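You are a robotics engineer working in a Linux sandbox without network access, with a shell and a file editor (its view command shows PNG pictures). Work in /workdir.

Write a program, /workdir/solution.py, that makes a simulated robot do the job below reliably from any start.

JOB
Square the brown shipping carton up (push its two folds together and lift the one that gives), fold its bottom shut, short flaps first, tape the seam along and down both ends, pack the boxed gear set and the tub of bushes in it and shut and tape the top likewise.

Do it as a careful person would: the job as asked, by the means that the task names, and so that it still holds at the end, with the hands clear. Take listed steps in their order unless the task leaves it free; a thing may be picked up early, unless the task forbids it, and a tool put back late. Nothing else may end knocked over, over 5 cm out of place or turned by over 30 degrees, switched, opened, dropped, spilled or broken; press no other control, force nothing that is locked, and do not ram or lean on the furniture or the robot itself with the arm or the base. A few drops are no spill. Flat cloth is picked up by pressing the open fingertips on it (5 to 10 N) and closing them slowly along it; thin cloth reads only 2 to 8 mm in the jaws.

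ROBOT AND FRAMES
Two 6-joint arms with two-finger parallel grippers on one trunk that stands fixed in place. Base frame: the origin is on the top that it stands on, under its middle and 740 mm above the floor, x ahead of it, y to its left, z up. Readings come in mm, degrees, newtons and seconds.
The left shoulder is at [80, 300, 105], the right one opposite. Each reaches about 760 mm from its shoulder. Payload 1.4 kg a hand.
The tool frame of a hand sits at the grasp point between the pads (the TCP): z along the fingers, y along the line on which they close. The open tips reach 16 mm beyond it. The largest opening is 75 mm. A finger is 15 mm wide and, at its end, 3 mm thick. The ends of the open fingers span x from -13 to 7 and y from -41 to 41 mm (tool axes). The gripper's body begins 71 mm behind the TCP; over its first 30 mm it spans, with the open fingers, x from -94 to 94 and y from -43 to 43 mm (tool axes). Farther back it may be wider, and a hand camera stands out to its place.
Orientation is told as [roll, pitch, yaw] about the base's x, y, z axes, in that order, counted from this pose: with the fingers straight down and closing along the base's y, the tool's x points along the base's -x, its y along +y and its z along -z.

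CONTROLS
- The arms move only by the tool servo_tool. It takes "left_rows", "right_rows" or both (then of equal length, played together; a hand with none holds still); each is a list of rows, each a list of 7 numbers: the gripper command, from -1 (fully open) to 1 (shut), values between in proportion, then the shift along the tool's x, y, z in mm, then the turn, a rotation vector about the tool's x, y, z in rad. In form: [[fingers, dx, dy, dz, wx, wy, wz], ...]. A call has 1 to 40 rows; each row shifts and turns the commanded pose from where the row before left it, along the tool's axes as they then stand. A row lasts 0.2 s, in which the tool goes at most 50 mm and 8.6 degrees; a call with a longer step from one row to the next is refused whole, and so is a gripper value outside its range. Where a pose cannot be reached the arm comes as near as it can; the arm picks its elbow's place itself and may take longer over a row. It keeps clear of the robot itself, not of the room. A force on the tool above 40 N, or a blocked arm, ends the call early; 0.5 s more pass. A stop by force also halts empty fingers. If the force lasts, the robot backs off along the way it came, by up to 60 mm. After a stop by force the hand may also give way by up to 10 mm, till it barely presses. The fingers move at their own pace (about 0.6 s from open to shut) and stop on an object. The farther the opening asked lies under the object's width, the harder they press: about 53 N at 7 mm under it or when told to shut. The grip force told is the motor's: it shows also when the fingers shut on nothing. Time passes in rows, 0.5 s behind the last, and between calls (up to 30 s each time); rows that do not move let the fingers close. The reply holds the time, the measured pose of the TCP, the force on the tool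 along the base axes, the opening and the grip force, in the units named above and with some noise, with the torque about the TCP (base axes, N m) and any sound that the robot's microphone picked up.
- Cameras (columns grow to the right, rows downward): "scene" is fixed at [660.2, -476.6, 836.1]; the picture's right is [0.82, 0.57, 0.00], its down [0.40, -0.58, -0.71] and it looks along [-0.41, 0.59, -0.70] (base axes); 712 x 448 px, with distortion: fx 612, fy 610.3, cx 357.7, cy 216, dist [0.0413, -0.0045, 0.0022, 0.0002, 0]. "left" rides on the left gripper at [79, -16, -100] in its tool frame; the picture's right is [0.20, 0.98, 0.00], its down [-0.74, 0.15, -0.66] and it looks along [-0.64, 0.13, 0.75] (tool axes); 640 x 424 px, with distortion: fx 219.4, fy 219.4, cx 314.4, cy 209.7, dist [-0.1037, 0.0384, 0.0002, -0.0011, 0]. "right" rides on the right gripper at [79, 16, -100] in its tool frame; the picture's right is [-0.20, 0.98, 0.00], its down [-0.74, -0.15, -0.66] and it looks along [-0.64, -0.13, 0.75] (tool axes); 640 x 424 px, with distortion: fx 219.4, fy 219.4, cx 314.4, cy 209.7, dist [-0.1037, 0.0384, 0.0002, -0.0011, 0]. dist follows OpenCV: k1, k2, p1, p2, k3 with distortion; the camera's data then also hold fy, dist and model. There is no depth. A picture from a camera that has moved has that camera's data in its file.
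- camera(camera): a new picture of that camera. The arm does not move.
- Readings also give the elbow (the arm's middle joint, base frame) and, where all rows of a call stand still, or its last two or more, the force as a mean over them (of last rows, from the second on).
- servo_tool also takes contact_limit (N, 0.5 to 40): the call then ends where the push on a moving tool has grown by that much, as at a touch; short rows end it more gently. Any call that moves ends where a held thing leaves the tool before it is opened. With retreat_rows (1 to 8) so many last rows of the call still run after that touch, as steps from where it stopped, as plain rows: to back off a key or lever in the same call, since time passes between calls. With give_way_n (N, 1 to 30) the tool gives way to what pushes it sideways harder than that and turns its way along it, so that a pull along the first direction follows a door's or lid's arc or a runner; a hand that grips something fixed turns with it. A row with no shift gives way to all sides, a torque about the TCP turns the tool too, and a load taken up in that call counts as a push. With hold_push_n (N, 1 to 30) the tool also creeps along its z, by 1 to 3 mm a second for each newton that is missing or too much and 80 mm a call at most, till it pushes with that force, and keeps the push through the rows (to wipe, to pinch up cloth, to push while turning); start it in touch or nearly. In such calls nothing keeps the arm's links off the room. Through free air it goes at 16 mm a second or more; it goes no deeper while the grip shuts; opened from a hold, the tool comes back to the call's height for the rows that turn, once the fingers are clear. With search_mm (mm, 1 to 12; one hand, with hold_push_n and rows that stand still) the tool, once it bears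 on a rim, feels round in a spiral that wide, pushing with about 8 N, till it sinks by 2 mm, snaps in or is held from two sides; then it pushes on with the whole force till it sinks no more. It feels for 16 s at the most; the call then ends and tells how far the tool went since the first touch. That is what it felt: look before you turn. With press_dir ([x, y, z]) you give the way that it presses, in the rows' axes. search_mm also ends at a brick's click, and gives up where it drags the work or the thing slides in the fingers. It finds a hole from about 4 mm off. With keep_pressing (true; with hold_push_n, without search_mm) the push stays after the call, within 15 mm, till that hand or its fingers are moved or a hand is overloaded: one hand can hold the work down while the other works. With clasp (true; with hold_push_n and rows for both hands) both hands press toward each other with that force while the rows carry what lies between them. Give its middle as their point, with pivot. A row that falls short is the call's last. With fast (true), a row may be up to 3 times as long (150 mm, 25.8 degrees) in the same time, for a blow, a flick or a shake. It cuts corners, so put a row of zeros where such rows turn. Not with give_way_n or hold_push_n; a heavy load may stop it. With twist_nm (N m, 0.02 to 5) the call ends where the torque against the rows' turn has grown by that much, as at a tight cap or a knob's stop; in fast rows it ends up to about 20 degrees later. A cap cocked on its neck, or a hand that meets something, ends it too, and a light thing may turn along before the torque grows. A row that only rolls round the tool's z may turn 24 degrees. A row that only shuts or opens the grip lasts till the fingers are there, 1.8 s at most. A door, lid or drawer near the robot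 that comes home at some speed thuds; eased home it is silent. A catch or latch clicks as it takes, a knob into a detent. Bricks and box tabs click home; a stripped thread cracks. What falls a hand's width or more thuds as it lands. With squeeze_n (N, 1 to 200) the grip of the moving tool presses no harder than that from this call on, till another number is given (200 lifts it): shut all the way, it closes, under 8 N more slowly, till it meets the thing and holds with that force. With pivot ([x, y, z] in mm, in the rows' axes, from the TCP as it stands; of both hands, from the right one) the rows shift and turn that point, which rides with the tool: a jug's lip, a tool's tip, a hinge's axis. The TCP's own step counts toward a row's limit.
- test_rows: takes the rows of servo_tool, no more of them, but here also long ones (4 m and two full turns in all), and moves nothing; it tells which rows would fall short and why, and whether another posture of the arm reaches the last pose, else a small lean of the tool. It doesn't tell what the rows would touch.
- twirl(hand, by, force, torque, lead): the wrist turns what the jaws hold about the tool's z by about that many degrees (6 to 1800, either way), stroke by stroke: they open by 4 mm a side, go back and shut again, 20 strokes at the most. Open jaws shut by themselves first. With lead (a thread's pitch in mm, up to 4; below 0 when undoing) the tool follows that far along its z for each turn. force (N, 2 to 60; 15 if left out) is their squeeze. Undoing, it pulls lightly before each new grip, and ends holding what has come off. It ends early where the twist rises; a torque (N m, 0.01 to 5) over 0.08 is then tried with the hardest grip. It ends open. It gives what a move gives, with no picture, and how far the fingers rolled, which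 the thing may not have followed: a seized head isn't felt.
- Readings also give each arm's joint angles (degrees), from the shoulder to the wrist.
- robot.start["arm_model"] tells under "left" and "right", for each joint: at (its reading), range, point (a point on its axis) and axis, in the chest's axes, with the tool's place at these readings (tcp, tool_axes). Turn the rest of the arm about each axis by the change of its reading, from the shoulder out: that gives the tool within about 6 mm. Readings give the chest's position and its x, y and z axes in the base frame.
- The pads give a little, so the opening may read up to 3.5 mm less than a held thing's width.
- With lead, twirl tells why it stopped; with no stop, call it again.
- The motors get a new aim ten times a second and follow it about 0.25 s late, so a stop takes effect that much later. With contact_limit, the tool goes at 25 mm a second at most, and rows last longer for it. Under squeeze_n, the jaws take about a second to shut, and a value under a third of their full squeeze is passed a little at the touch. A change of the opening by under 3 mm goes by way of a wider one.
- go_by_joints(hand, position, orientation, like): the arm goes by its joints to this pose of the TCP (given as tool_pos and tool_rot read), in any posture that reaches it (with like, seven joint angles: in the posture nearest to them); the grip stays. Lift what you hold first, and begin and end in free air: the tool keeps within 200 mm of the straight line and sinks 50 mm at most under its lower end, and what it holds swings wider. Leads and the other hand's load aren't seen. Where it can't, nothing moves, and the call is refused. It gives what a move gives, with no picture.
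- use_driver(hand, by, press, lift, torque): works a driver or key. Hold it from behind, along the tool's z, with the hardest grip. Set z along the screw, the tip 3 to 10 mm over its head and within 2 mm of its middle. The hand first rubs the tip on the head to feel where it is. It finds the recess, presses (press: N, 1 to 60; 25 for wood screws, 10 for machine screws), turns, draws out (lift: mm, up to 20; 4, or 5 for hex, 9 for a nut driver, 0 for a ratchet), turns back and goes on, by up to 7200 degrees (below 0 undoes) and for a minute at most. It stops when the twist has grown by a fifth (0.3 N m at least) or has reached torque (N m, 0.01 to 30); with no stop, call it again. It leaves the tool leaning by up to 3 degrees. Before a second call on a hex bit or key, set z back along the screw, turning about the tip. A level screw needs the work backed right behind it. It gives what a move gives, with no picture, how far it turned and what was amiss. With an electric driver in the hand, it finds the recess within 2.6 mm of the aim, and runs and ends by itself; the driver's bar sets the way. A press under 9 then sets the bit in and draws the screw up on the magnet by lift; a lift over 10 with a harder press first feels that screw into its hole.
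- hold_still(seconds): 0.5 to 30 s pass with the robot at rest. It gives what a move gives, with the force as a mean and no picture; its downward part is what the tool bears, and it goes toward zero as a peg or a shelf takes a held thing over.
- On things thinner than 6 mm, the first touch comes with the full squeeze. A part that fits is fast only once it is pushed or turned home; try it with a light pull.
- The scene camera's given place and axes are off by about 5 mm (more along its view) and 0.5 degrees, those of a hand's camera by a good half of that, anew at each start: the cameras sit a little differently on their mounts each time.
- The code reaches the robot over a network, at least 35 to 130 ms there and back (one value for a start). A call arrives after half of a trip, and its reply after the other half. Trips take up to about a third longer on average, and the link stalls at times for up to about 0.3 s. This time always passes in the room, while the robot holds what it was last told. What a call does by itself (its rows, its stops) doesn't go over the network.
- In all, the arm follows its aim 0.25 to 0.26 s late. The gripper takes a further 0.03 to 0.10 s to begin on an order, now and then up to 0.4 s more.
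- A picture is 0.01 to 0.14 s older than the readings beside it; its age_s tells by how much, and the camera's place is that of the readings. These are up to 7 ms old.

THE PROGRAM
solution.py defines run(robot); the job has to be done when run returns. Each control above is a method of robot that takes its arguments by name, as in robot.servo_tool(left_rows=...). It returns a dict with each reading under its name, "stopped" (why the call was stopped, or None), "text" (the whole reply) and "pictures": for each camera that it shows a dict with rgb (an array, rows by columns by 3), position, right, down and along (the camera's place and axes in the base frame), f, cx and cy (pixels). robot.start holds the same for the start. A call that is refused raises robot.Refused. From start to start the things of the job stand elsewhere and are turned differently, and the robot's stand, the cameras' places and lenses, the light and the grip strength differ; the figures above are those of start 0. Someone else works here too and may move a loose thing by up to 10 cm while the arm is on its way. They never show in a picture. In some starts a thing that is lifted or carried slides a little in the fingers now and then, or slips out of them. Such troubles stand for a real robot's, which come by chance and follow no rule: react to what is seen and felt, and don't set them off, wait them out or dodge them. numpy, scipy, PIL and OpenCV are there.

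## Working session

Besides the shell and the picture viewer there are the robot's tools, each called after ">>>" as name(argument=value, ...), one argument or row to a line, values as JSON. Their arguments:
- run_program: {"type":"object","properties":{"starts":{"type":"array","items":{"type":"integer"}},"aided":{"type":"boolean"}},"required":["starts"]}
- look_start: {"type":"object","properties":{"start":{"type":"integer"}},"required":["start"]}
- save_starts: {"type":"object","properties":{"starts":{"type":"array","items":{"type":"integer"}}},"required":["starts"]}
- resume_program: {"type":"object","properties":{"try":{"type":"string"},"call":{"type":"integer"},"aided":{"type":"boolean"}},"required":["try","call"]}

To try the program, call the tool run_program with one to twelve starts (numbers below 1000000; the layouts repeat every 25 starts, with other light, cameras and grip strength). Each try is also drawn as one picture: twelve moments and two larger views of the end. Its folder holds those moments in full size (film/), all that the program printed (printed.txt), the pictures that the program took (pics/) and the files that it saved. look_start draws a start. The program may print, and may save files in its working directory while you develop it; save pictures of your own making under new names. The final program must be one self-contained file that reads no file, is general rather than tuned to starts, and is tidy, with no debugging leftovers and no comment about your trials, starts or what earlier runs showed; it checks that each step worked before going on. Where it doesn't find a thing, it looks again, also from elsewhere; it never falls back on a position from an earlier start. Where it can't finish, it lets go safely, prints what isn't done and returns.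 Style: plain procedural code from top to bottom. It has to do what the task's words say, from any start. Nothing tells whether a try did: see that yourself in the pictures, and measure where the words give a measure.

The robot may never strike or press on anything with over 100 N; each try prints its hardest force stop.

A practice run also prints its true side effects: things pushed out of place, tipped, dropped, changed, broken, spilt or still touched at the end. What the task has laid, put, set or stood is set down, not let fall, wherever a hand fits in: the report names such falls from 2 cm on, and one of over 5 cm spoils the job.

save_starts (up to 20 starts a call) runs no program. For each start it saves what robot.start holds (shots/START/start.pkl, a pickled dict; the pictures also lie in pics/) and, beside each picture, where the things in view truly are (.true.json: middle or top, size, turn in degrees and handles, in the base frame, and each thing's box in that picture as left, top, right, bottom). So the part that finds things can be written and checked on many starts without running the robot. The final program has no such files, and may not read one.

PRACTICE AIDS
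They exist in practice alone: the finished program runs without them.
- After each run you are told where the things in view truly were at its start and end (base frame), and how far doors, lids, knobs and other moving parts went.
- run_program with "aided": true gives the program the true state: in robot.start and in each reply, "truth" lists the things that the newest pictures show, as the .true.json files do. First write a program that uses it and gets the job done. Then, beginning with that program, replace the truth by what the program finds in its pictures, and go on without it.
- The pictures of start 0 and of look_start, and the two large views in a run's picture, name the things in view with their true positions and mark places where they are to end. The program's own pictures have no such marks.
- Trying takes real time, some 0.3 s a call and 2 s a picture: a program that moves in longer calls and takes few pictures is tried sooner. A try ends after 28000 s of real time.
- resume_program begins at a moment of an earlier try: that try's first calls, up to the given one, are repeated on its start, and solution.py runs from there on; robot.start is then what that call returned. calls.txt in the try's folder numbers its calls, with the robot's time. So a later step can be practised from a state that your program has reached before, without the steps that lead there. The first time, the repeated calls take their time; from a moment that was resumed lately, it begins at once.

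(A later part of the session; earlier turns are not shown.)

View /workdir/v/a.png

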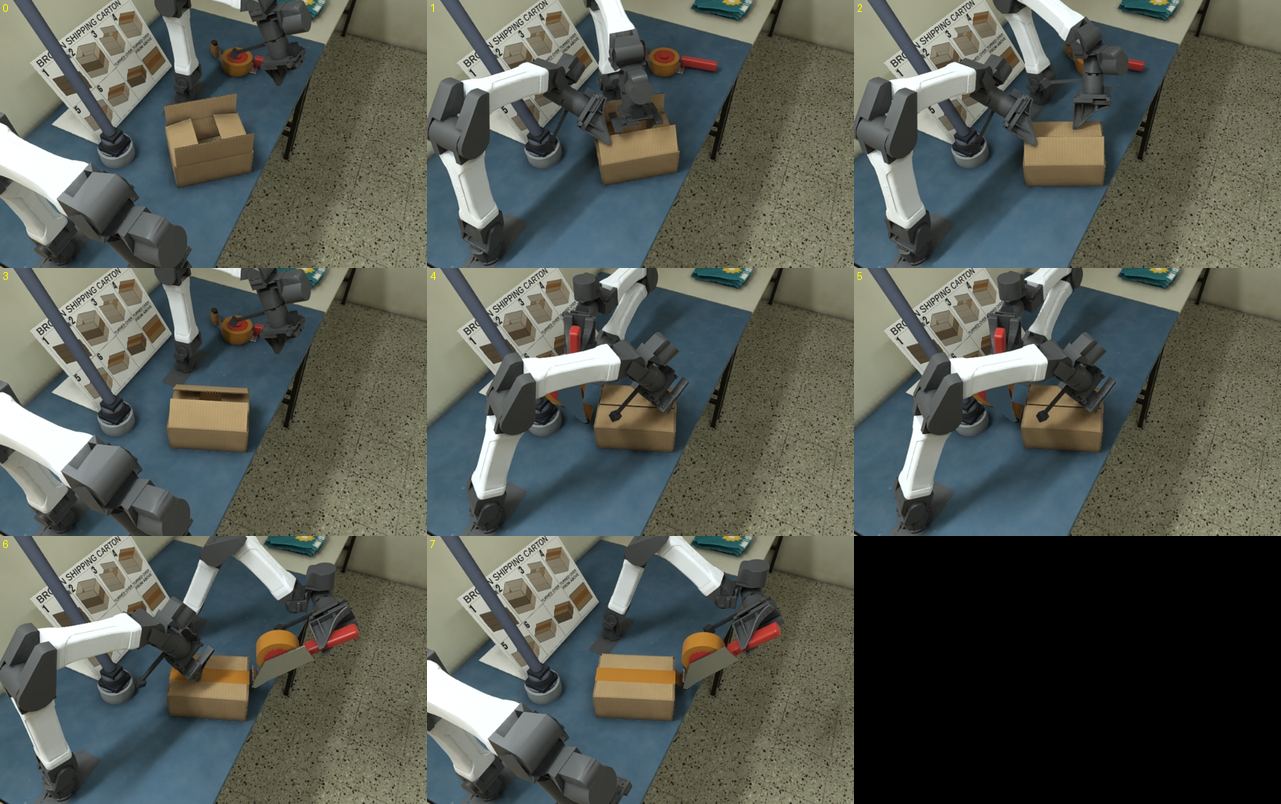

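```bash
cd /workdir && ls && wc -l src/* && cat src/a_base.py src/b_see.py src/c_move.py
```

```text
b.sh
e.py
lib.py
o.sh
p.py
pics
runs
shots
solution.py
src
start0
t1.py
t2.py
t3.py
t4.py
t5.py
t6.py
t7.py
t8.py
t9.py
tools.py
v
  162 src/a_base.py
   94 src/b_see.py
  209 src/c_move.py
  175 src/d_plan.py
   73 src/e_things.py
  125 src/h_work.py
   80 src/i_turn.py
  128 src/j_fold.py
  148 src/k_tape.py
   99 src/m_pack.py
  104 src/x_dev.py
   54 src/z_early.txt
 1451 total
from functools import partial

import cv2
import numpy as np
from scipy.optimize import least_squares
from scipy.spatial.transform import Rotation

HANDS = ("left", "right")
SIDE = {"left": 1.0, "right": -1.0}
OTHER = {"left": "right", "right": "left"}
EX, EY, EZ = np.eye(3)
DOWN = np.diag([-1.0, 1.0, -1.0])

S = {}  # the robot, its last readings and all that is known of the room


class Trouble(Exception):
    """A step could not be done."""


# ---------------------------------------------------------------- frames

def unit(v):
    v = np.asarray(v, float)
    return v / np.linalg.norm(v, axis=-1, keepdims=True)


def wrap(deg):
    return (deg + 180.0) % 360.0 - 180.0


def sin(deg):
    return np.sin(np.radians(deg))


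def cos(deg):
    return np.cos(np.radians(deg))


def atan2(y, x):
    return np.degrees(np.arctan2(y, x))


def rx(deg):
    c, s = cos(deg), sin(deg)
    return np.array([[1, 0, 0], [0, c, -s], [0, s, c]])


def ry(deg):
    c, s = cos(deg), sin(deg)
    return np.array([[c, 0, s], [0, 1, 0], [-s, 0, c]])


def rz(deg):
    c, s = cos(deg), sin(deg)
    return np.array([[c, -s, 0], [s, c, 0], [0, 0, 1]])


def turn(vector):
    """Rotation matrix of a rotation vector in radians."""
    return cv2.Rodrigues(np.asarray(vector, float))[0]


def turn_vector(R):
    return Rotation.from_matrix(R).as_rotvec()


def frame(p=(0, 0, 0), R=None):
    T = np.eye(4)
    T[:3, 3] = p
    if R is not None:
        T[:3, :3] = R
    return T


def inv(T):
    return frame(-T[:3, :3].T @ T[:3, 3], T[:3, :3].T)


def at(T, points):
    """Points given in the frame T, told in its parent frame."""
    return np.asarray(points, float) @ T[:3, :3].T + T[:3, 3]


def between(A, B, t):
    R = A[:3, :3] @ turn(t * turn_vector(A[:3, :3].T @ B[:3, :3]))
    return frame(A[:3, 3] + t * (B[:3, 3] - A[:3, 3]), R)


def apart(A, B):
    """Distance (mm) and angle (degrees) between two poses."""
    c = (np.trace(A[:3, :3].T @ B[:3, :3]) - 1) / 2
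    return np.linalg.norm(A[:3, 3] - B[:3, 3]), np.degrees(np.arccos(np.clip(c, -1, 1)))


def pointing(z, x):
    """Tool axes with the fingers along z and the camera's side toward x."""
    z = unit(z)
    y = unit(np.cross(z, x))
    return np.column_stack([np.cross(y, z), y, z])


# ---------------------------------------------------------------- kinematics

UPPER, FORE, FORE_BEND, WRIST = 264.0, 252.2, 13.76, 74.0
TCP, TIP = np.array([44.0, 0.0, 166.3]), np.array([0.0, 0.0, 15.0])
Q_MIN = np.array([-148.0, -88.0, 2.0, -88.0, -88.0, -118.0])
Q_MAX = np.array([148.0, 118.0, 175.0, 88.0, 88.0, 118.0])


def foot(hand):
    return np.array([60.0, 300.0 * SIDE[hand], 105.0])


def chain(hand, q):
    """Tool pose, and a point and the axis of each joint."""
    R1 = rz(q[0])
    shoulder = foot(hand) + 20.0 * R1[:, 0]
    elbow = shoulder + UPPER * (R1 @ ry(q[1]))[:, 2]
    fore = elbow + FORE * (R1 @ ry(q[1] + q[2] - FORE_BEND))[:, 2]
    R4 = R1 @ ry(q[1] + q[2] + q[3])
    wrist = fore + WRIST * R4[:, 2]
    R = R4 @ rx(-q[4]) @ rz(q[5])
    points = np.array([foot(hand), shoulder, elbow, fore, wrist, wrist])
    axes = np.array([EZ, R1[:, 1], R1[:, 1], R1[:, 1], -R4[:, 0], R[:, 2]])
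    return frame(wrist + R @ TCP, R), points, axes


def fk(hand, q):
    return chain(hand, q)[0]


def ik(hand, T):
    """Joint angles for a tool pose, and how many degrees the tightest joint has to spare."""
    R = T[:3, :3]
    w = T[:3, 3] - R @ TCP - foot(hand)
    q1 = atan2(w[1], w[0])
    L = rz(-q1) @ R
    q5 = np.degrees(np.arcsin(np.clip(L[1, 2], -1, 1)))
    pitch = (atan2(L[0, 2], L[2, 2]) + 40.0) % 360.0 - 40.0
    M = rx(q5) @ ry(-pitch) @ L
    r = np.hypot(w[0], w[1]) - 20.0 - WRIST * sin(pitch)
    z = w[2] - WRIST * cos(pitch)
    c = (r * r + z * z - UPPER ** 2 - FORE ** 2) / (2 * UPPER * FORE)
    bend = np.degrees(np.arccos(np.clip(c, -1, 1)))
    q2 = atan2(r, z) - atan2(FORE * sin(bend), UPPER + FORE * cos(bend))
    q3 = bend + FORE_BEND
    q = np.array([q1, q2, q3, pitch - q2 - q3, q5, atan2(M[1, 0], M[0, 0])])
    spare = min((q - Q_MIN).min(), (Q_MAX - q).min(), bend - 10.0 - 100.0 * max(c - 1, 0))
    return q, spare


def joints(hand):
    a = S["now"][hand + "_joint angles"]
    s = SIDE[hand]
    return np.array([-s * a[0], a[1], a[3], a[4], s * (a[5] - 90.0), -s * a[6]])


def read_pose(hand):
    R = Rotation.from_euler("xyz", S["now"][hand + "_tool_rot"], degrees=True).as_matrix()
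    return frame(S["now"][hand + "_tool_pos"], R @ DOWN)


# ---------------------------------------------------------------- shapes

FINGER_BALLS = np.array([[0, 1.5, 12, 4], [-3, 3, 0, 7], [-2, 6, -15, 9], [-16, 5, -13, 8], [-2, 10, -32, 12],
                         [-24, 9, -30, 11], [-2, 13, -50, 14], [-26, 13, -50, 14], [-50, 13, -54, 13],
                         [-76, 13, -62, 13]])
PALM_BALLS = np.array([[-22, 22, -82, 24], [-22, -22, -82, 24], [-66, 22, -84, 26], [-66, -22, -84, 26],
                       [-44, 0, -112, 32], [-44, 0, -150, 31], [-44, 0, -180, 31], [-82, 0, -112, 21],
                       [10, -7, -115, 9], [35, -10, -115, 9], [58, -13, -112, 9], [82, -16, -108, 19]], float)


def hand_balls(hand, T, opening):
    """Balls (x, y, z, radius) that cover a hand, fingers first."""
    finger = FINGER_BALLS + [0, opening / 2, 0, 0]
    both = np.stack([finger, finger * [1, -1, 1, 1]], 1).reshape(-1, 4)
    balls = np.vstack([both, PALM_BALLS * [1, SIDE[hand], 1, 1]])
    return np.column_stack([at(T, balls[:, :3]), balls[:, 3]])


def arm_balls(hand, q, opening):
    """Balls that cover an arm, hand first."""
    T, p, a = chain(hand, q)
    back = rz(q[0]) @ ry(q[1] + q[2]) @ (-60.0 * EX)
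    balls = [[*(p[4] + 62 * a[4]), 36], [*(p[3] + 25 * a[4] + 0.3 * (p[4] - p[3])), 36], [*p[3], 42]]
    balls += [[*(p[3] + t * (p[2] + back - p[3])), 35] for t in (0.2, 0.4, 0.6, 0.8)]
    balls += [[*(p[2] + 0.2 * back), 50]]
    balls += [[*(p[2] + t * (p[1] - p[2])), 38] for t in (0.2, 0.4, 0.6, 0.8)]
    balls += [[*p[1], 45], [*(p[0] - 60 * EZ), 42], [*(p[0] + [0, 75, -70]), 48], [*(p[0] + [0, -75, -70]), 48]]
    return np.vstack([hand_balls(hand, T, opening), balls])


def block(T, low, high):
    """A box given by two corners in the frame T: its middle frame and half sizes."""
    low, high = np.asarray(low, float), np.asarray(high, float)
    return T @ frame((low + high) / 2), np.abs(high - low) / 2


def first_hit(origin, rays, blocks):
    """How far each ray goes till it meets one of the boxes, and which one."""
    best, which = np.full(len(rays), np.inf), np.full(len(rays), -1)
    for k, (T, half) in enumerate(blocks):
        o = T[:3, :3].T @ (origin - T[:3, 3])
        d = rays @ T[:3, :3] + 1e-12
        a, b = (-half - o) / d, (half - o) / d
        near, far = np.minimum(a, b).max(1), np.maximum(a, b).min(1)
        hit = (near < far) & (near > 0) & (near < best)
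        best[hit], which[hit] = near[hit], k
    return best, which


def behind_balls(origin, points, balls, margin):
    d = points - origin
    reach = np.linalg.norm(d, axis=1)
    c = balls[:, :3] - origin
    along = (d / reach[:, None]) @ c.T
    off = (c * c).sum(1) - along ** 2
    size = balls[:, 3] + np.minimum(margin, 0.03 * np.linalg.norm(c, axis=1))
    return ((off < size ** 2) & (along > 0) & (along < reach[:, None] + balls[:, 3])).any(1)


# ---------------------------------------------------------------- cameras

def camera_frame(picture):
    R = np.column_stack([picture["right"], picture["down"], picture["along"]])
    u, _, vt = np.linalg.svd(R)
    return frame(picture["position"], u @ vt)


def project(view, points, T=None):
    """Pixels of points; those outside the lens's field land far outside the picture."""
    X = at(inv(view["T"] if T is None else T), points)
    z = np.maximum(X[..., 2], 1e-3)
    x, y = X[..., 0] / z, X[..., 1] / z
    k1, k2, p1, p2, k3 = view["dist"]
    r2 = np.minimum(x * x + y * y, 4.5)
    s = 1 + r2 * (k1 + r2 * (k2 + r2 * k3))
    x, y = np.clip(x, -9, 9), np.clip(y, -9, 9)
    u = view["f"] * (x * s + 2 * p1 * x * y + p2 * (r2 + 2 * x * x)) + view["cx"]
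    v = view["fy"] * (y * s + p1 * (r2 + 2 * y * y) + 2 * p2 * x * y) + view["cy"]
    return np.stack([u, v], -1)


def in_picture(view, uv, margin=2):
    h, w = view["rgb"].shape[:2]
    return (uv[..., 0] > margin) & (uv[..., 0] < w - 1 - margin) & (uv[..., 1] > margin) & (uv[..., 1] < h - 1 - margin)


def sample(image, uv):
    """Values of an image at pixels given in an array of any shape."""
    flat = np.asarray(uv, np.float32).reshape(-1, 2)
    grid = np.resize(flat, (len(flat) // 1000 + 1, 1000, 2))
    out = cv2.remap(image, grid, None, cv2.INTER_LINEAR, borderMode=cv2.BORDER_REPLICATE)
    return out.reshape(-1, *image.shape[2:])[:len(flat)].reshape(*np.shape(uv)[:-1], *image.shape[2:])


# ---------------------------------------------------------------- where the arms truly are

STIFFNESS = np.radians([80.0, 80.0, 80.0, 10.0, 10.0, 10.0])  # N m a degree
DRAG = np.array([0.33, 0.22, 0.27, 0.85, 0.9, 0.8])  # degrees by which a moving joint without load trails
MID_POSTURE = np.array([0.0, 0.0, 100.0, 70.0, 0.0, 0.0])


def nudge(x):
    """A small change of pose from three shifts (mm) and three turns (degrees)."""
    return frame(x[:3], turn(np.radians(x[3:6])))


def joint_torques(hand, q, force, point=(0, 0, 0), torque=(0, 0, 0)):
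    """Torques in the joints from a force (base axes) at a point of the tool."""
    T, p, a = chain(hand, q)
    return ((np.cross(at(T, point) - p, force) / 1000.0 + torque) * a).sum(1)


def weight_torques(hand, q):
    T, p, a = chain(hand, q)
    middles = np.array([p[0], (p[1] + p[2]) / 2, (p[2] + p[3]) / 2, (p[3] + p[4]) / 2 + 40 * a[4], p[4],
                        at(T, [-40, 0, -95])])
    weights = np.triu(np.tile([0.0, 11.8, 9.8, 4.4, 3.4, 6.9], (6, 1)))
    lever = weights @ middles - weights.sum(1)[:, None] * p
    return (lever[:, 0] * a[:, 1] - lever[:, 1] * a[:, 0]) / 1000.0


def error_terms(hand, q, trailing=np.zeros(6)):
    """What the joints' errors grow with: nothing, load, play, the last move's way, and the angle."""
    g = weight_torques(hand, q)
    return np.array([np.ones(6), g, np.tanh(g / 0.03), np.tanh(3 * trailing),
                     sin(q - MID_POSTURE), cos(q - MID_POSTURE) - 1])


def stand(hand, errors):
    return frame(foot(hand)) @ nudge(errors[6]) @ frame(-foot(hand))


def true_fk(hand, q, terms=None, errors=None):
    errors = S["errors"][hand] if errors is None else errors
    terms = error_terms(hand, q) if terms is None else terms
    return stand(hand, errors) @ fk(hand, q + (terms * errors[:6]).sum(0))


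def true_ik(hand, T):
    errors = S["errors"][hand]
    q, spare = ik(hand, inv(stand(hand, errors)) @ T)
    q = q - (error_terms(hand, q) * errors[:6]).sum(0)
    return q, min(spare + 6.0, (q - Q_MIN).min(), (Q_MAX - q).min())


def tool(hand):
    q = joints(hand)
    return true_fk(hand, q, error_terms(hand, q, S["told"][hand] - q))


def aim(hand):
    return true_fk(hand, S["aim"][hand])


def opening(hand):
    return S["now"][hand + "_opening"]


# ---------------------------------------------------------------- moving

def take_over(hand):
    """Go on from the pose that is read, which the robot holds after a stop."""
    S["cmd"][hand] = read_pose(hand)
    S["told"][hand] = joints(hand)
    S["aim"][hand] = joints(hand)
    S["trim"][hand] = np.zeros(6)
    S["way"][hand] = np.zeros(6)
    S["push"][hand] = np.zeros(6)


def drag(hand, q):
    return DRAG + 0.145 * np.abs(weight_torques(hand, q) + lead(hand, q, S["push"][hand]) * STIFFNESS)


def lead(hand, q, push):
    """Degrees by which the command must lead q to bear the load and to give the push."""
    weight, middle = S["load"][hand]
    torques = joint_torques(hand, q, weight * EZ, middle) + joint_torques(hand, q, push[:3], S["tip"][hand], push[3:])
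    return torques / STIFFNESS - 0.03 * weight_torques(hand, q)


def send(told, **options):
    """Command lists of joint angles for one hand or both; False if the robot stopped short."""
    count = max(len(qs) for qs in told.values())
    last = {h: S["told"][h] for h in told}
    pose = {h: S["cmd"][h] for h in told}
    steps = []
    for k in range(count):
        goal = {h: np.clip(qs[min(k, len(qs) - 1)], Q_MIN + 2.5, Q_MAX - 2.5) for h, qs in told.items()}
        for parts in range(1, 60):
            qs = [{h: last[h] + (goal[h] - last[h]) * (i + 1) / parts for h in told} for i in range(parts)]
            poses = [{h: fk(h, q[h]) for h in told} for q in qs]
            far, angle = np.max([apart(a[h], b[h]) for a, b in zip([pose] + poses, poses) for h in told], axis=0)
            if far < 48 and angle < 8.3:
                break
        steps += zip(qs, poses)
        last, pose = goal, poses[-1]
    for k in range(0, len(steps), 40):
        rows = {h + "_rows": [] for h in told}
        for q, T in steps[k:k + 40]:
            for h in told:
                D = inv(S["cmd"][h]) @ T[h]
                rows[h + "_rows"].append([1 - S["jaws"][h] / 37.5, *D[:3, 3].tolist(), *turn_vector(D[:3, :3]).tolist()])
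                S["cmd"][h], S["told"][h] = T[h], q[h]
        S["now"] = S["robot"].servo_tool(**rows, **options)
        S["heard"] = S.get("heard", "") + "".join(line for line in S["now"]["text"].split("\n") if line.startswith("heard"))
        if S["now"]["stopped"] or "out of reach" in S["now"]["text"]:
            print("The robot stopped short:", S["now"]["stopped"] or [l for l in S["now"]["text"].split("\n") if "out of reach" in l])
            for h in told:
                take_over(h)
            return False
    return True


def follow(paths, pushes=None, **options):
    """Take the hands through lists of joint angles, leading them for friction, load and push."""
    told = {}
    for h, path in paths.items():
        wanted = np.asarray((pushes or {}).get(h, S["push"][h]), float)
        wanted = np.pad(wanted, [(0, 0)] * (wanted.ndim - 1) + [(0, 6 - wanted.shape[-1])])
        if wanted.ndim == 1:
            wanted = np.linspace(S["push"][h], wanted, len(path) + 1)[1:]
        told[h] = []
        for q, push in zip(path, wanted):
            S["way"][h] = np.clip(S["way"][h] + (q - S["aim"][h]) / 0.3, -1, 1)
            S["aim"][h], S["push"][h] = q, push
            told[h].append(q + drag(h, q) * S["way"][h] + S["trim"][h] + lead(h, q, push))
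    return send(told, **options)


def through(paths, pushes=None, **options):
    """Take the hands through lists of tool poses."""
    solved = {h: [true_ik(h, T) for T in path] for h, path in paths.items()}
    if min(spare for path in solved.values() for _, spare in path) < -4:
        raise Trouble("a pose is out of reach")
    return follow({h: [q for q, _ in path] for h, path in solved.items()}, pushes, **options)


def straight(goals, step=25.0, pushes=None, least=1, **options):
    """Move the tools in straight lines, by so many mm a row."""
    start = {h: aim(h) for h in goals}
    far, angle = np.max([apart(start[h], T) for h, T in goals.items()], axis=0)
    n = int(max(least, np.ceil(far / step), np.ceil(angle / min(7.0, step / 2))))
    return through({h: [between(start[h], T, (i + 1) / n) for i in range(n)] for h, T in goals.items()},
                   pushes, **options)


def settle(*hands, within=1.5, tries=3):
    """Trim the commands till free hands rest where they are aimed."""
    for _ in range(tries):
        off = [h for h in hands if apart(fk(h, joints(h)) @ frame(S["tip"][h]), fk(h, S["aim"][h]) @ frame(S["tip"][h]))[0] > within]
        if not off:
            return
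        for h in off:
            miss = S["aim"][h] - joints(h)
            way = np.where(np.abs(miss) > 0.12, np.sign(miss), S["way"][h])
            S["trim"][h] += np.clip(miss, -3, 3) * np.where(way * S["way"][h] > 0.9, 0.9, 0.3)
            S["way"][h] = way
        follow({h: [S["aim"][h]] for h in off})


def jaws(widths, **options):
    """Open or shut the fingers to these widths."""
    S["jaws"].update(widths)
    return send({h: [S["told"][h]] * 2 for h in widths}, **options)


def wait(seconds):
    S["now"] = S["robot"].hold_still(seconds=seconds)


def felt_torques(hand):
    """Torques in the joints from what the hand pushes on, beyond its load and the friction."""
    q = joints(hand)
    return (S["told"][hand] - q - lead(hand, q, np.zeros(6)) - drag(hand, q) * S["way"][hand]) * STIFFNESS


def felt_push(hand):
    """The force with which the hand's working point pushes."""
    q = joints(hand)
    J = np.column_stack([joint_torques(hand, q, e, S["tip"][hand]) for e in np.eye(3)])
    doubt = drag(hand, q) * STIFFNESS
    A = J / doubt[:, None]
    return np.linalg.solve(A.T @ A + 0.01 * np.eye(3), A.T @ (felt_torques(hand) / doubt))


def begin(robot):
    S.update(robot=robot, now=robot.start)
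    for name in ("cmd", "told", "aim", "trim", "way", "push", "jaws", "load", "tip", "errors", "held", "things"):
        S[name] = {}
    for h in HANDS:
        take_over(h)
        S["jaws"][h], S["load"][h], S["tip"][h] = 75.0, (0.0, np.zeros(3)), np.zeros(3)
        S["errors"][h], S["held"][h] = np.zeros((8, 6)), np.zeros((0, 4))


def anchor(hand):
    """Make the robot's commanded pose a known one."""
    T = S["cmd"][hand]
    angles = Rotation.from_matrix(T[:3, :3] @ DOWN).as_euler("xyz", degrees=True)
    S["now"] = S["robot"].go_by_joints(hand=hand, position=T[:3, 3].tolist(), orientation=angles.tolist())
```

```bash
cd /workdir && cat src/d_plan.py src/e_things.py src/h_work.py src/i_turn.py
```

```text
# ---------------------------------------------------------------- keeping clear

POLE = [block(np.eye(4), [-26, -26, 0], [26, 26, 900]), block(np.eye(4), [-45, -45, 0], [45, 45, 105]),
        block(np.eye(4), [-70, -70, 600], [70, 70, 1200])]
HAND_BALLS = 2 * len(FINGER_BALLS) + len(PALM_BALLS)
FOREARM, UPPER_ARM, FIXED = -13, -9, -5  # where these parts begin among an arm's balls
RANDOM = np.random.default_rng(0)


def ball_gap(a, b):
    return (np.linalg.norm(a[:, None, :3] - b[None, :, :3], axis=2) - a[:, None, 3] - b[None, :, 3]).min()


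def block_gaps(balls, blocks):
    """For each ball, its distance from the nearest of the boxes."""
    T, half = np.array([b[0] for b in blocks]), np.array([b[1] for b in blocks])
    d = np.abs((balls[None, :, :3] - T[:, None, :3, 3]) @ T[:, :3, :3]) - half[:, None]
    return (np.linalg.norm(np.maximum(d, 0), axis=2) + np.minimum(d.max(2), 0)).min(0) - balls[:, 3]


def body(hand, q, width=None):
    """Balls where an arm truly is, and those of what it holds."""
    errors = S["errors"][hand]
    q, base = q + errors[0], stand(hand, errors)
    balls = arm_balls(hand, q, max(S["jaws"][hand], opening(hand)) if width is None else width)
    balls[:, :3] = at(base, balls[:, :3])
    held = S["held"][hand].copy()
    if len(held):
        held[:, :3] = at(base @ fk(hand, q), held[:, :3])
    return balls, held


def own_gap(balls):
    """How far a hand keeps from its own arm."""
    return min(ball_gap(balls[:HAND_BALLS + 2], balls[UPPER_ARM:]), ball_gap(balls[HAND_BALLS - 2:HAND_BALLS], balls[FOREARM:UPPER_ARM]))


def room(hand, ignore=(), other=None, width=None):
    """A function that tells how many mm an arm at given joint angles keeps from everything."""
    blocks = POLE + [b for name, thing in S["things"].items() if name not in ignore for b in thing]
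    mate = np.vstack(body(OTHER[hand], S["aim"][OTHER[hand]] if other is None else other))
    skip = 8 if "table" in ignore else 0

    def gap(q):
        balls, held = body(hand, q, width)
        moving = np.vstack([balls[:FIXED], held])
        low = balls[skip:FIXED] if skip else moving
        return min(block_gaps(moving, blocks).min(), (low[:, 2] - low[:, 3]).min(), own_gap(balls),
                   ball_gap(held, balls[FOREARM:]) if len(held) else 1e3,
                   1e3 if "arm" in ignore else ball_gap(moving, mate))

    return gap


def route(hand, start, goal, gap, margin):
    """Joint angles to pass on a free way from start to goal."""
    ends = [(q, gap(q)) for q in (start, goal)]

    def free(a, b):
        t, span = 0.0, np.abs(b - a) @ [8.0, 8.0, 8.0, 5.0, 4.0, 3.0] + 1e-6
        while t < 1:
            q = a + t * (b - a)
            need = min([margin] + [g - 3 + 0.5 * np.abs(q - end).max() for end, g in ends])
            spare = gap(q) - need
            if spare < 0 or np.abs(ik(hand, fk(hand, q))[0] - q).max() > 1:
                return False
            t += max(spare, 15.0) / span
        return True

    if free(start, goal):
        return [start, goal]
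    low = np.array([min(start[0], goal[0]) - 35, -55, 50, -60, -65, -112])
    high = np.array([max(start[0], goal[0]) + 35, 45, 155, 84, 65, 112])
    trees = [[(start, -1)], [(goal, -1)]]
    for k in range(1500):
        tree, facing = trees[k % 2], trees[1 - k % 2]
        target = np.clip(RANDOM.uniform(low, high), Q_MIN + 4, Q_MAX - 4)
        i = int(np.argmin([np.linalg.norm(q - target) for q, _ in tree]))
        new = tree[i][0] + (target - tree[i][0]) * min(1.0, RANDOM.uniform(10, 50) / np.linalg.norm(target - tree[i][0]))
        if not free(new, tree[i][0]):
            continue
        tree.append((new, i))
        j = int(np.argmin([np.linalg.norm(q - new) for q, _ in facing]))
        if free(new, facing[j][0]):
            halves = []
            for nodes, n in ((tree, len(tree) - 1), (facing, j)):
                halves.append([])
                while n >= 0:
                    halves[-1].append(nodes[n][0])
                    n = nodes[n][1]
            way = halves[k % 2][::-1] + halves[1 - k % 2]
            for _ in range(25):
                a, b = np.sort(RANDOM.uniform(0, len(way) - 1, 2))
                qa, qb = (way[int(t)] + t % 1 * (way[int(t) + 1] - way[int(t)]) for t in (a, b))
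                if int(a) < int(b) and free(qa, qb):
                    way = way[:int(a) + 1] + [qa, qb] + way[int(b) + 1:]
            return way
    raise Trouble("the %s arm finds no free way" % hand)


def travel(hand, goal, ignore=(), margin=22.0, pace=1.0):
    """Take a hand through free air to a pose or to joint angles."""
    if np.ndim(goal) == 2:
        goal, spare = true_ik(hand, goal)
        if spare < -3:
            raise Trouble("a pose is out of the %s arm's reach" % hand)
    if np.abs(joints(hand) - S["aim"][hand]).max() > 3.5:
        say('ANCHOR', hand, joints(hand) - S["aim"][hand])  #D
        anchor(hand)
    way = route(hand, S["aim"][hand], goal, room(hand, ignore), margin)
    fine = np.vstack([np.linspace(a, b, int(np.abs(b - a).max() / 3) + 2) for a, b in zip(way, way[1:])])
    poses = [fk(hand, q) for q in fine]
    costs = np.array([apart(a, b) for a, b in zip(poses, poses[1:])]) / [36.0, 7.0]
    rows = np.r_[0, np.cumsum(np.maximum(costs.max(1), np.abs(np.diff(fine, axis=0)).max(1) / 7.0) + 1e-9)] / pace
    steps = np.r_[0.45, np.ones(int(rows[-1])), 0.45, 0.15]
    marks = np.cumsum(steps) / steps.sum() * rows[-1]
    S["trim"][hand], S["push"][hand] = np.zeros(6), np.zeros(6)
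    if not follow({hand: np.column_stack([np.interp(marks, rows, column) for column in fine.T])}):
        raise Trouble("the %s arm was stopped on its way" % hand)



def lean(azimuth, tilt, roll):
    """Tool axes: the fingers tilt from straight down toward an azimuth; without roll the camera is on top."""
    return rz(azimuth) @ ry(-tilt) @ rz(180 + roll) @ DOWN


def tip_at(point, R):
    return frame(point, R) @ frame(-TIP)


def ease(hand, T, shapes, width=0.0, mate=None):
    """How well a pose at work suits an arm: the least of its clearances, in mm."""
    q, spare = true_ik(hand, T)
    balls, _ = body(hand, q, width)
    others = POLE + [b for name, thing in S["things"].items() if name != "carton" for b in thing]
    gaps = [2.0 * spare - 8, block_gaps(balls[:FIXED], others).min(), (balls[8:FIXED, 2] - balls[8:FIXED, 3]).min() + 8,
            own_gap(balls) - 4]
    if shapes:
        gaps.append(block_gaps(balls[10:FIXED], shapes).min() + 8)
    if mate is not None:
        gaps.append(ball_gap(balls[:FIXED], mate) + 4)
    return np.array(gaps)


def touching(point, R, way):
    """The pose in which the fingertips, moving that way, just meet a face at the point."""
    corners = np.array([[x, y, 16.0] for x in (-12, 7) for y in (-3, 3)]) - TIP
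    corners = corners @ R.T
    share = np.exp((corners @ way - (corners @ way).max()) / 1.5)
    return tip_at(point - share @ corners / share.sum(), R)


def easiest(hand, choices, path, shapes, width=0.0, mates=None, enough=20.0):
    """The first choice whose path(choice) suits the arm well among the shapes at each pose, or else the best."""
    best = (-np.inf, None)
    for choice in choices:
        poses = path(choice)
        score = min(2.0 * ik(hand, T)[1] for T in poses)
        for T, near, mate in zip(poses, shapes, mates or [None] * len(poses)):
            if score > best[0]:
                score = min(score, ease(hand, T, near, width, mate).min())
        if score > best[0]:
            best = (score, choice)
        if score > enough:
            break
    say('easiest', hand, round(best[0]), np.array(best[1]))  #D
    return best[1]


def leans(azimuths, tilts, rolls):
    """All blends of these angles, those that stand early in the lists first."""
    ranked = sorted(np.ndindex(len(azimuths), len(tilts), len(rolls)), key=sum)
    return [(azimuths[i], tilts[j], rolls[k]) for i, j, k in ranked]


# ---------------------------------------------------------------- the things of the job

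LONG, WIDE, HIGH, CARD, FLAP = 210.0, 150.0, 96.0, 4.0, 75.0
FLAT = 2.0  # the angle between the walls of the flat carton
ON_SIDE = rx(90)
ROLLER, ROLLER_RADIUS = np.array([141.0, -49.0, 29.0]), 12.0
GUN_GRIP = frame([-58, -17, 20], pointing(-EZ, EX))
GUN_BALLS = np.array([[141, -49, 16, 14], [141, -49, 42, 14], [115, -25, 14, 16], [115, -25, 44, 16], [90, -15, 29, 30],
                      [58, 8, 29, 37], [33, 33, 29, 37], [8, 8, 29, 37], [33, -17, 29, 37], [-25, -17, 15, 25],
                      [-110, -17, 29, 20], [-140, -17, 29, 20]], float)


def carton(T, angle, flaps=None):
    """A carton's state. Its frame is at its middle, x along the seam and z toward flaps 0 to 3."""
    return {"T": T, "angle": float(angle), "flaps": np.zeros(8) if flaps is None else np.array(flaps, float)}


def wall_frames(box):
    """The middles of the walls' inner faces (short, short, long, long), each with y pointing inward."""
    T, a = box["T"], box["angle"]
    across = WIDE / 2 * np.array([cos(a), sin(a), 0])
    return [T @ frame(-LONG / 2 * EX, rz(a - 180)), T @ frame(LONG / 2 * EX, rz(a)),
            T @ frame(-across), T @ frame(across, rz(180))]


def flap_frame(box, k, angle=None):
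    """A flap's frame on its crease: z toward its free edge, y toward its inner side."""
    upright = frame(R=np.eye(3) if k < 4 else ry(180))
    crease = HIGH / 2 - (CARD if k % 4 < 2 else 0)
    return wall_frames(box)[k % 4] @ upright @ frame(crease * EZ, rx(-(box["flaps"][k] if angle is None else angle)))


def carton_blocks(box):
    """Four walls and eight flaps."""
    halves = [WIDE / 2, WIDE / 2, LONG / 2, LONG / 2]
    tops = [HIGH / 2 - CARD] * 2 + [HIGH / 2] * 2
    walls = [block(W, [-w, -CARD, -h], [w, 0, h]) for W, w, h in zip(wall_frames(box), halves, tops)]
    return walls + [block(flap_frame(box, k), [3 - halves[k % 4], -CARD, 0], [halves[k % 4] - 3, 0, FLAP])
                    for k in range(8)]


def lying(fold, angle):
    """The carton on its side; fold is a frame on the table at the fold that stays down."""
    return carton(fold @ frame([(LONG + WIDE * cos(angle)) / 2, 0, CARD + WIDE / 2 * sin(angle)], ON_SIDE), angle)


def moved(box, T):
    return carton(T, box["angle"], box["flaps"])


def spun(box):
    """The same carton, told in a frame that is turned half round its z."""
    return carton(box["T"] @ frame(R=rz(180)), box["angle"], box["flaps"][[1, 0, 3, 2, 5, 4, 7, 6]])


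def upended(box):
    """The same carton, told in a frame that is turned half round its x."""
    return carton(box["T"] @ frame(R=rx(180)), 180 - box["angle"], box["flaps"][[4, 5, 7, 6, 0, 1, 3, 2]])


def yaw_of(T):
    return atan2(T[1, 0], T[0, 0])


def spot(x, y, yaw, z=0.0):
    return frame([x, y, z], rz(yaw))


def note_carton(box):
    S["box"], S["things"]["carton"] = box, carton_blocks(box)
    return box


# ---------------------------------------------------------------- squaring the carton

HOME = np.array([0.0, -5.0, 95.0, 65.0, 0.0, 0.0])


def tip(hand):
    return at(tool(hand), S["tip"][hand])


def shifted(T, by):
    return frame(by) @ T


def use_fingertips(widths):
    for h in widths:
        S["tip"][h] = TIP
    if any(abs(S["jaws"][h] - w) > 0.5 for h, w in widths.items()):
        jaws(widths, squeeze_n=200)


def low_fold(box):
    """The frame on the table at the fold that stays down."""
    corner = at(box["T"], [-(LONG + WIDE * cos(box["angle"])) / 2, -WIDE / 2 * sin(box["angle"]), 0])
    return spot(corner[0], corner[1], yaw_of(box["T"]))


def square_up():
    """Push the folds together and lift the one that gives, till the walls stand."""
    fold = low_fold(S["box"])
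    along, yaw = fold[:3, 0], yaw_of(fold)
    lifter = "left" if along[1] > 0 else "right"
    stop, s = OTHER[lifter], SIDE[lifter]
    use_fingertips({lifter: 0, stop: 0})

    def lifting(point, tilt, skew=0.0):
        return tip_at(point, lean(yaw + 180 - s * skew, tilt, -90 * s))

    def stopping(point, tilt):
        return tip_at(point, lean(yaw, tilt, 90 * s))

    rest = at(fold, [-9, 0, -2])
    travel(lifter, lifting(at(fold, [385, 0, 35]), 15, 8))
    travel(stop, stopping(at(fold, [-20, 0, 35]), 30))
    straight({lifter: lifting(at(fold, [380, 0, 3]), 15, 8), stop: stopping(at(fold, [-12, 0, 3]), 30)}, 6)
    straight({stop: stopping(rest, 30)}, 3, {stop: 2 * along - 8 * EZ}, least=3)
    straight({lifter: lifting(at(fold, [346, 0, 2]), 15, 8)}, 4)
    straight({lifter: aim(lifter), stop: aim(stop)}, 4, {lifter: -4 * along, stop: 6 * along - 11 * EZ}, least=2)
    corner = tip(stop) * [1, 1, 0] + 2 * EZ
    span = np.linalg.norm((tip(lifter) - corner)[:2])
    along = unit((tip(lifter) - corner) * [1, 1, 0])

    def slope(rise):
        return along * cos(rise) + EZ * sin(rise)

    def squeezing(rise, bevel, tilt):
        return {lifter: lifting(corner + (span - 3) * slope(rise), bevel - rise), stop: stopping(rest, tilt)}

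    straight(squeezing(8, 15, 30), 8)
    straight(squeezing(14, 3, 42), 8, {lifter: -6 * slope(14)})
    # The walls part when the fingertips bear right on the creases, so they are rolled over the folds.
    parted = False
    for force, bevel, tilt in ((19, 3, 52), (20, 3, 42), (21, 3, 32), (24, 3, 52), (25, 3, 42), (25, 9, 30),
                               (28, 18, 50), (29, 12, 38), (30, 6, 24), (30, 0, 42), (30, 16, 52), (30, 8, 24)):
        straight(squeezing(14, bevel, tilt), 4, {lifter: -force * slope(14), stop: 0.65 * force * along - 14 * EZ}, least=4)
        parted = span - np.linalg.norm(tip(lifter) - tip(stop)) > 13
        say('squeeze', force, bevel, tilt, round(span - np.linalg.norm(tip(lifter) - tip(stop)), 1))  #D
        if parted:
            break
    straight({h: aim(h) for h in HANDS}, 4, {lifter: -9 * slope(14), stop: 6 * along - 9 * EZ}, least=3)
    fold = spot(*(corner + 4 * along)[:2], atan2(along[1], along[0]))
    if not parted:
        straight(squeezing(0, 15, 30), 8)
        straight({lifter: shifted(aim(lifter), 30 * along + 5 * EZ), stop: shifted(aim(stop), 20 * EZ - 12 * along)},
                 8, {h: np.zeros(3) for h in HANDS})
        note_carton(lying(fold, FLAT))
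        return
    folds = [at(fold, [LONG + WIDE * cos(a), 0, CARD + WIDE * sin(a)]) for a in np.arange(40, 107, 3.0)]
    path = [lifting(p + 9 * along - 12 * EZ, -5) for p in folds]
    straight({lifter: path[0], stop: stopping(rest, 50)}, 5, {lifter: -6 * slope(16)}, least=4)
    through({lifter: path}, {lifter: [-5 * unit(p - corner) for p in folds]})
    wait(10)
    show(lifter); tell()  #D
    through({lifter: path[:2:-2]}, {lifter: np.zeros(3)})
    straight({lifter: shifted(aim(lifter), 30 * along + 15 * EZ)}, 15)
    tell()  #D
    note_carton(lying(fold, 61))
    overbend(fold, lifter)


def overbend(fold, hand):
    """Lean the walls well past upright and hold them there, since the creases spring back."""
    along, stop = fold[:3, 0], OTHER[hand]
    use_fingertips({hand: 36})

    def straddling(angle, off=0.0):
        top = 2 * CARD + WIDE * sin(angle)
        wall = (CARD + (top - 19 - CARD) * cos(angle)) / sin(angle)
        point = at(fold, [LONG + wall - 15.3 + 0.7 * off, 0, top - 9.5 + 0.7 * off])
        return tip_at(point, lean(yaw_of(fold) + 180, 32, -90 * SIDE[hand]))

    def push(angle, spring):
        steep = np.interp(angle, [60, 100, 135], [38, 70, 88])
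        return max(4.0, spring / sin(angle - steep)) * -(along * cos(steep) + EZ * sin(steep))

    def rising(angles):
        through({hand: [straddling(a) for a in angles]}, {hand: [push(a, (a - 55) / 16) for a in angles]})

    straight({hand: straddling(61, 30)}, 15)
    straight({hand: straddling(61)}, 6)
    rising(np.linspace(61, 103, 14))
    show(hand); tell()  #D
    straight({stop: shifted(aim(stop), 12 * EZ - 15 * along)}, 8, {stop: np.zeros(3)})
    note_carton(lying(fold, 103))
    travel(stop, HOME, margin=12)
    tell()  #D
    rising(np.linspace(103, 138, 12)[1:])
    wait(16)
    show(hand); tell()  #D
    back = np.linspace(138, 82, 15)[1:]
    through({hand: [straddling(a) for a in back]}, {hand: [push(max(a, 110), (a - 82) / 12) for a in back]})
    show(hand); tell()  #D
    straight({hand: straddling(82, 30)}, 6, {hand: np.zeros(3)})
    note_carton(lying(fold, 80))


# ---------------------------------------------------------------- moving the carton between both hands

CLASP = 7.0  # newtons


def facing_walls(box, pair):
    """Which of two opposite walls is on each hand's side."""
    return {h: max(pair, key=lambda k: SIDE[h] * wall_frames(box)[k][1, 3]) for h in HANDS}


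def clasp(pair, way, above=0.0, driver=None):
    """Take the carton by two opposite walls through a list of poses.

    Each hand presses a little toward a fold, which keeps the walls square. With driver, the
    right hand has its fingers spread, starts with these axes and turns with the carton.
    """
    box = S["box"]
    boxes = [box] + [moved(box, T) for T in way]
    picks = np.linspace(0, len(way), 4).round().astype(int)
    shapes = [carton_blocks(boxes[i]) for i in picks]
    widths = {"left": 0.0, "right": 0.0 if driver is None else 52.0}
    aside = np.clip(0.5 * (93.0 - box["angle"]), -4, 9)
    paths, inward, spots = {}, {}, {}
    for h, k in facing_walls(box, pair).items():
        local = above * wall_frames(box)[k][2, :3] * [1, 0, 1] + [aside if k < 2 else -aside, -CARD, 0]
        points = spots[h] = [at(wall_frames(b)[k], local) for b in boxes]
        inward[h] = [wall_frames(b)[k][:3, 1] for b in boxes]
        if widths[h]:
            axes = [(b["T"] @ inv(box["T"]))[:3, :3] @ driver for b in boxes]
        else:
            s = SIDE[h]
            choices = leans(-s * np.array([90, 75, 105, 65, 50, 120]), (58, 50, 42), s * np.array([-80, -60, -35, 0, 135, -135, 90]))
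            best = easiest(h, choices, lambda c: [touching(points[i], lean(*c), inward[h][i]) for i in picks], shapes, enough=26)
            axes = [lean(*best)] * len(boxes)
        paths[h] = [touching(p, R, n) for p, R, n in zip(points, axes, inward[h])]
    pushes = {h: CLASP * unit(np.subtract(spots[OTHER[h]], spots[h])) for h in HANDS}
    use_fingertips(widths)
    for h in HANDS:
        travel(h, shifted(paths[h][0], -18 * inward[h][0]), margin=14)
    settle(*HANDS, within=3.0)
    straight({h: shifted(paths[h][0], 2 * inward[h][0]) for h in HANDS}, 5)
    straight({h: paths[h][0] for h in HANDS}, 5, {h: pushes[h][0] for h in HANDS}, least=3)
    slack = sum((tool(h) @ frame(TIP) - aim(h) @ frame(TIP))[:3, 3] @ inward[h][0] for h in HANDS)
    say('slack', round(slack, 1)); onwalls(pair)  #D
    paths = {h: [shifted(T, slack / 2 * n) for T, n in zip(paths[h], inward[h])] for h in HANDS}
    through({h: paths[h][1:] for h in HANDS}, {h: pushes[h][1:] for h in HANDS})
    onwalls(pair); tell()  #D
    through({h: [shifted(paths[h][-1], -d * inward[h][-1]) for d in (0, 0, 4, 10, 20)] for h in HANDS},
            {h: [f * pushes[h][-1] for f in (0.5, 0.1, 0, 0, 0)] for h in HANDS})
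    note_carton(boxes[-1])


def glide(A, B, step=12.0):
    """Poses from A to B, starting and ending gently."""
    far, angle = apart(A, B)
    n = int(max(far / step, angle / (step / 2.5))) + 2
    return [between(A, B, t) for t in np.cumsum(np.r_[0.5, np.ones(n - 2), 0.5]) / (n - 1)]


def carry(pair, x, y, by=0.0):
    """Move the carton to a place and turn it by so many degrees."""
    T = S["box"]["T"]
    goal = frame([x, y, T[2, 3]], rz(by) @ T[:3, :3])
    clasp(pair, [shifted(T, 5 * EZ)] + glide(shifted(T, 6 * EZ), shifted(goal, 6 * EZ)) + [goal], 20.0)


def quarter_turn(pair, sign, x):
    """Lift the carton, turn it a quarter round the line between the hands and set it down."""
    box = S["box"]
    T = box["T"]

    def raised(t, gap):
        R = ry(90 * sign * t) @ T[:3, :3]
        low = min(B[2, 3] - np.abs(B[2, :3]) @ half for B, half in carton_blocks(moved(box, frame(R=R))))
        return frame([T[0, 3] + t * (x - T[0, 3]), T[1, 3], gap - low], R)

    way = [raised(0, g) for g in (4, 10)] + [raised(t, 16) for t in np.linspace(0, 1, 21)] + [raised(1, g) for g in (10, 5, 0)]
    clasp(pair, way, driver=ry(14 - 45 * sign) @ lean(90, 57, 180))
```

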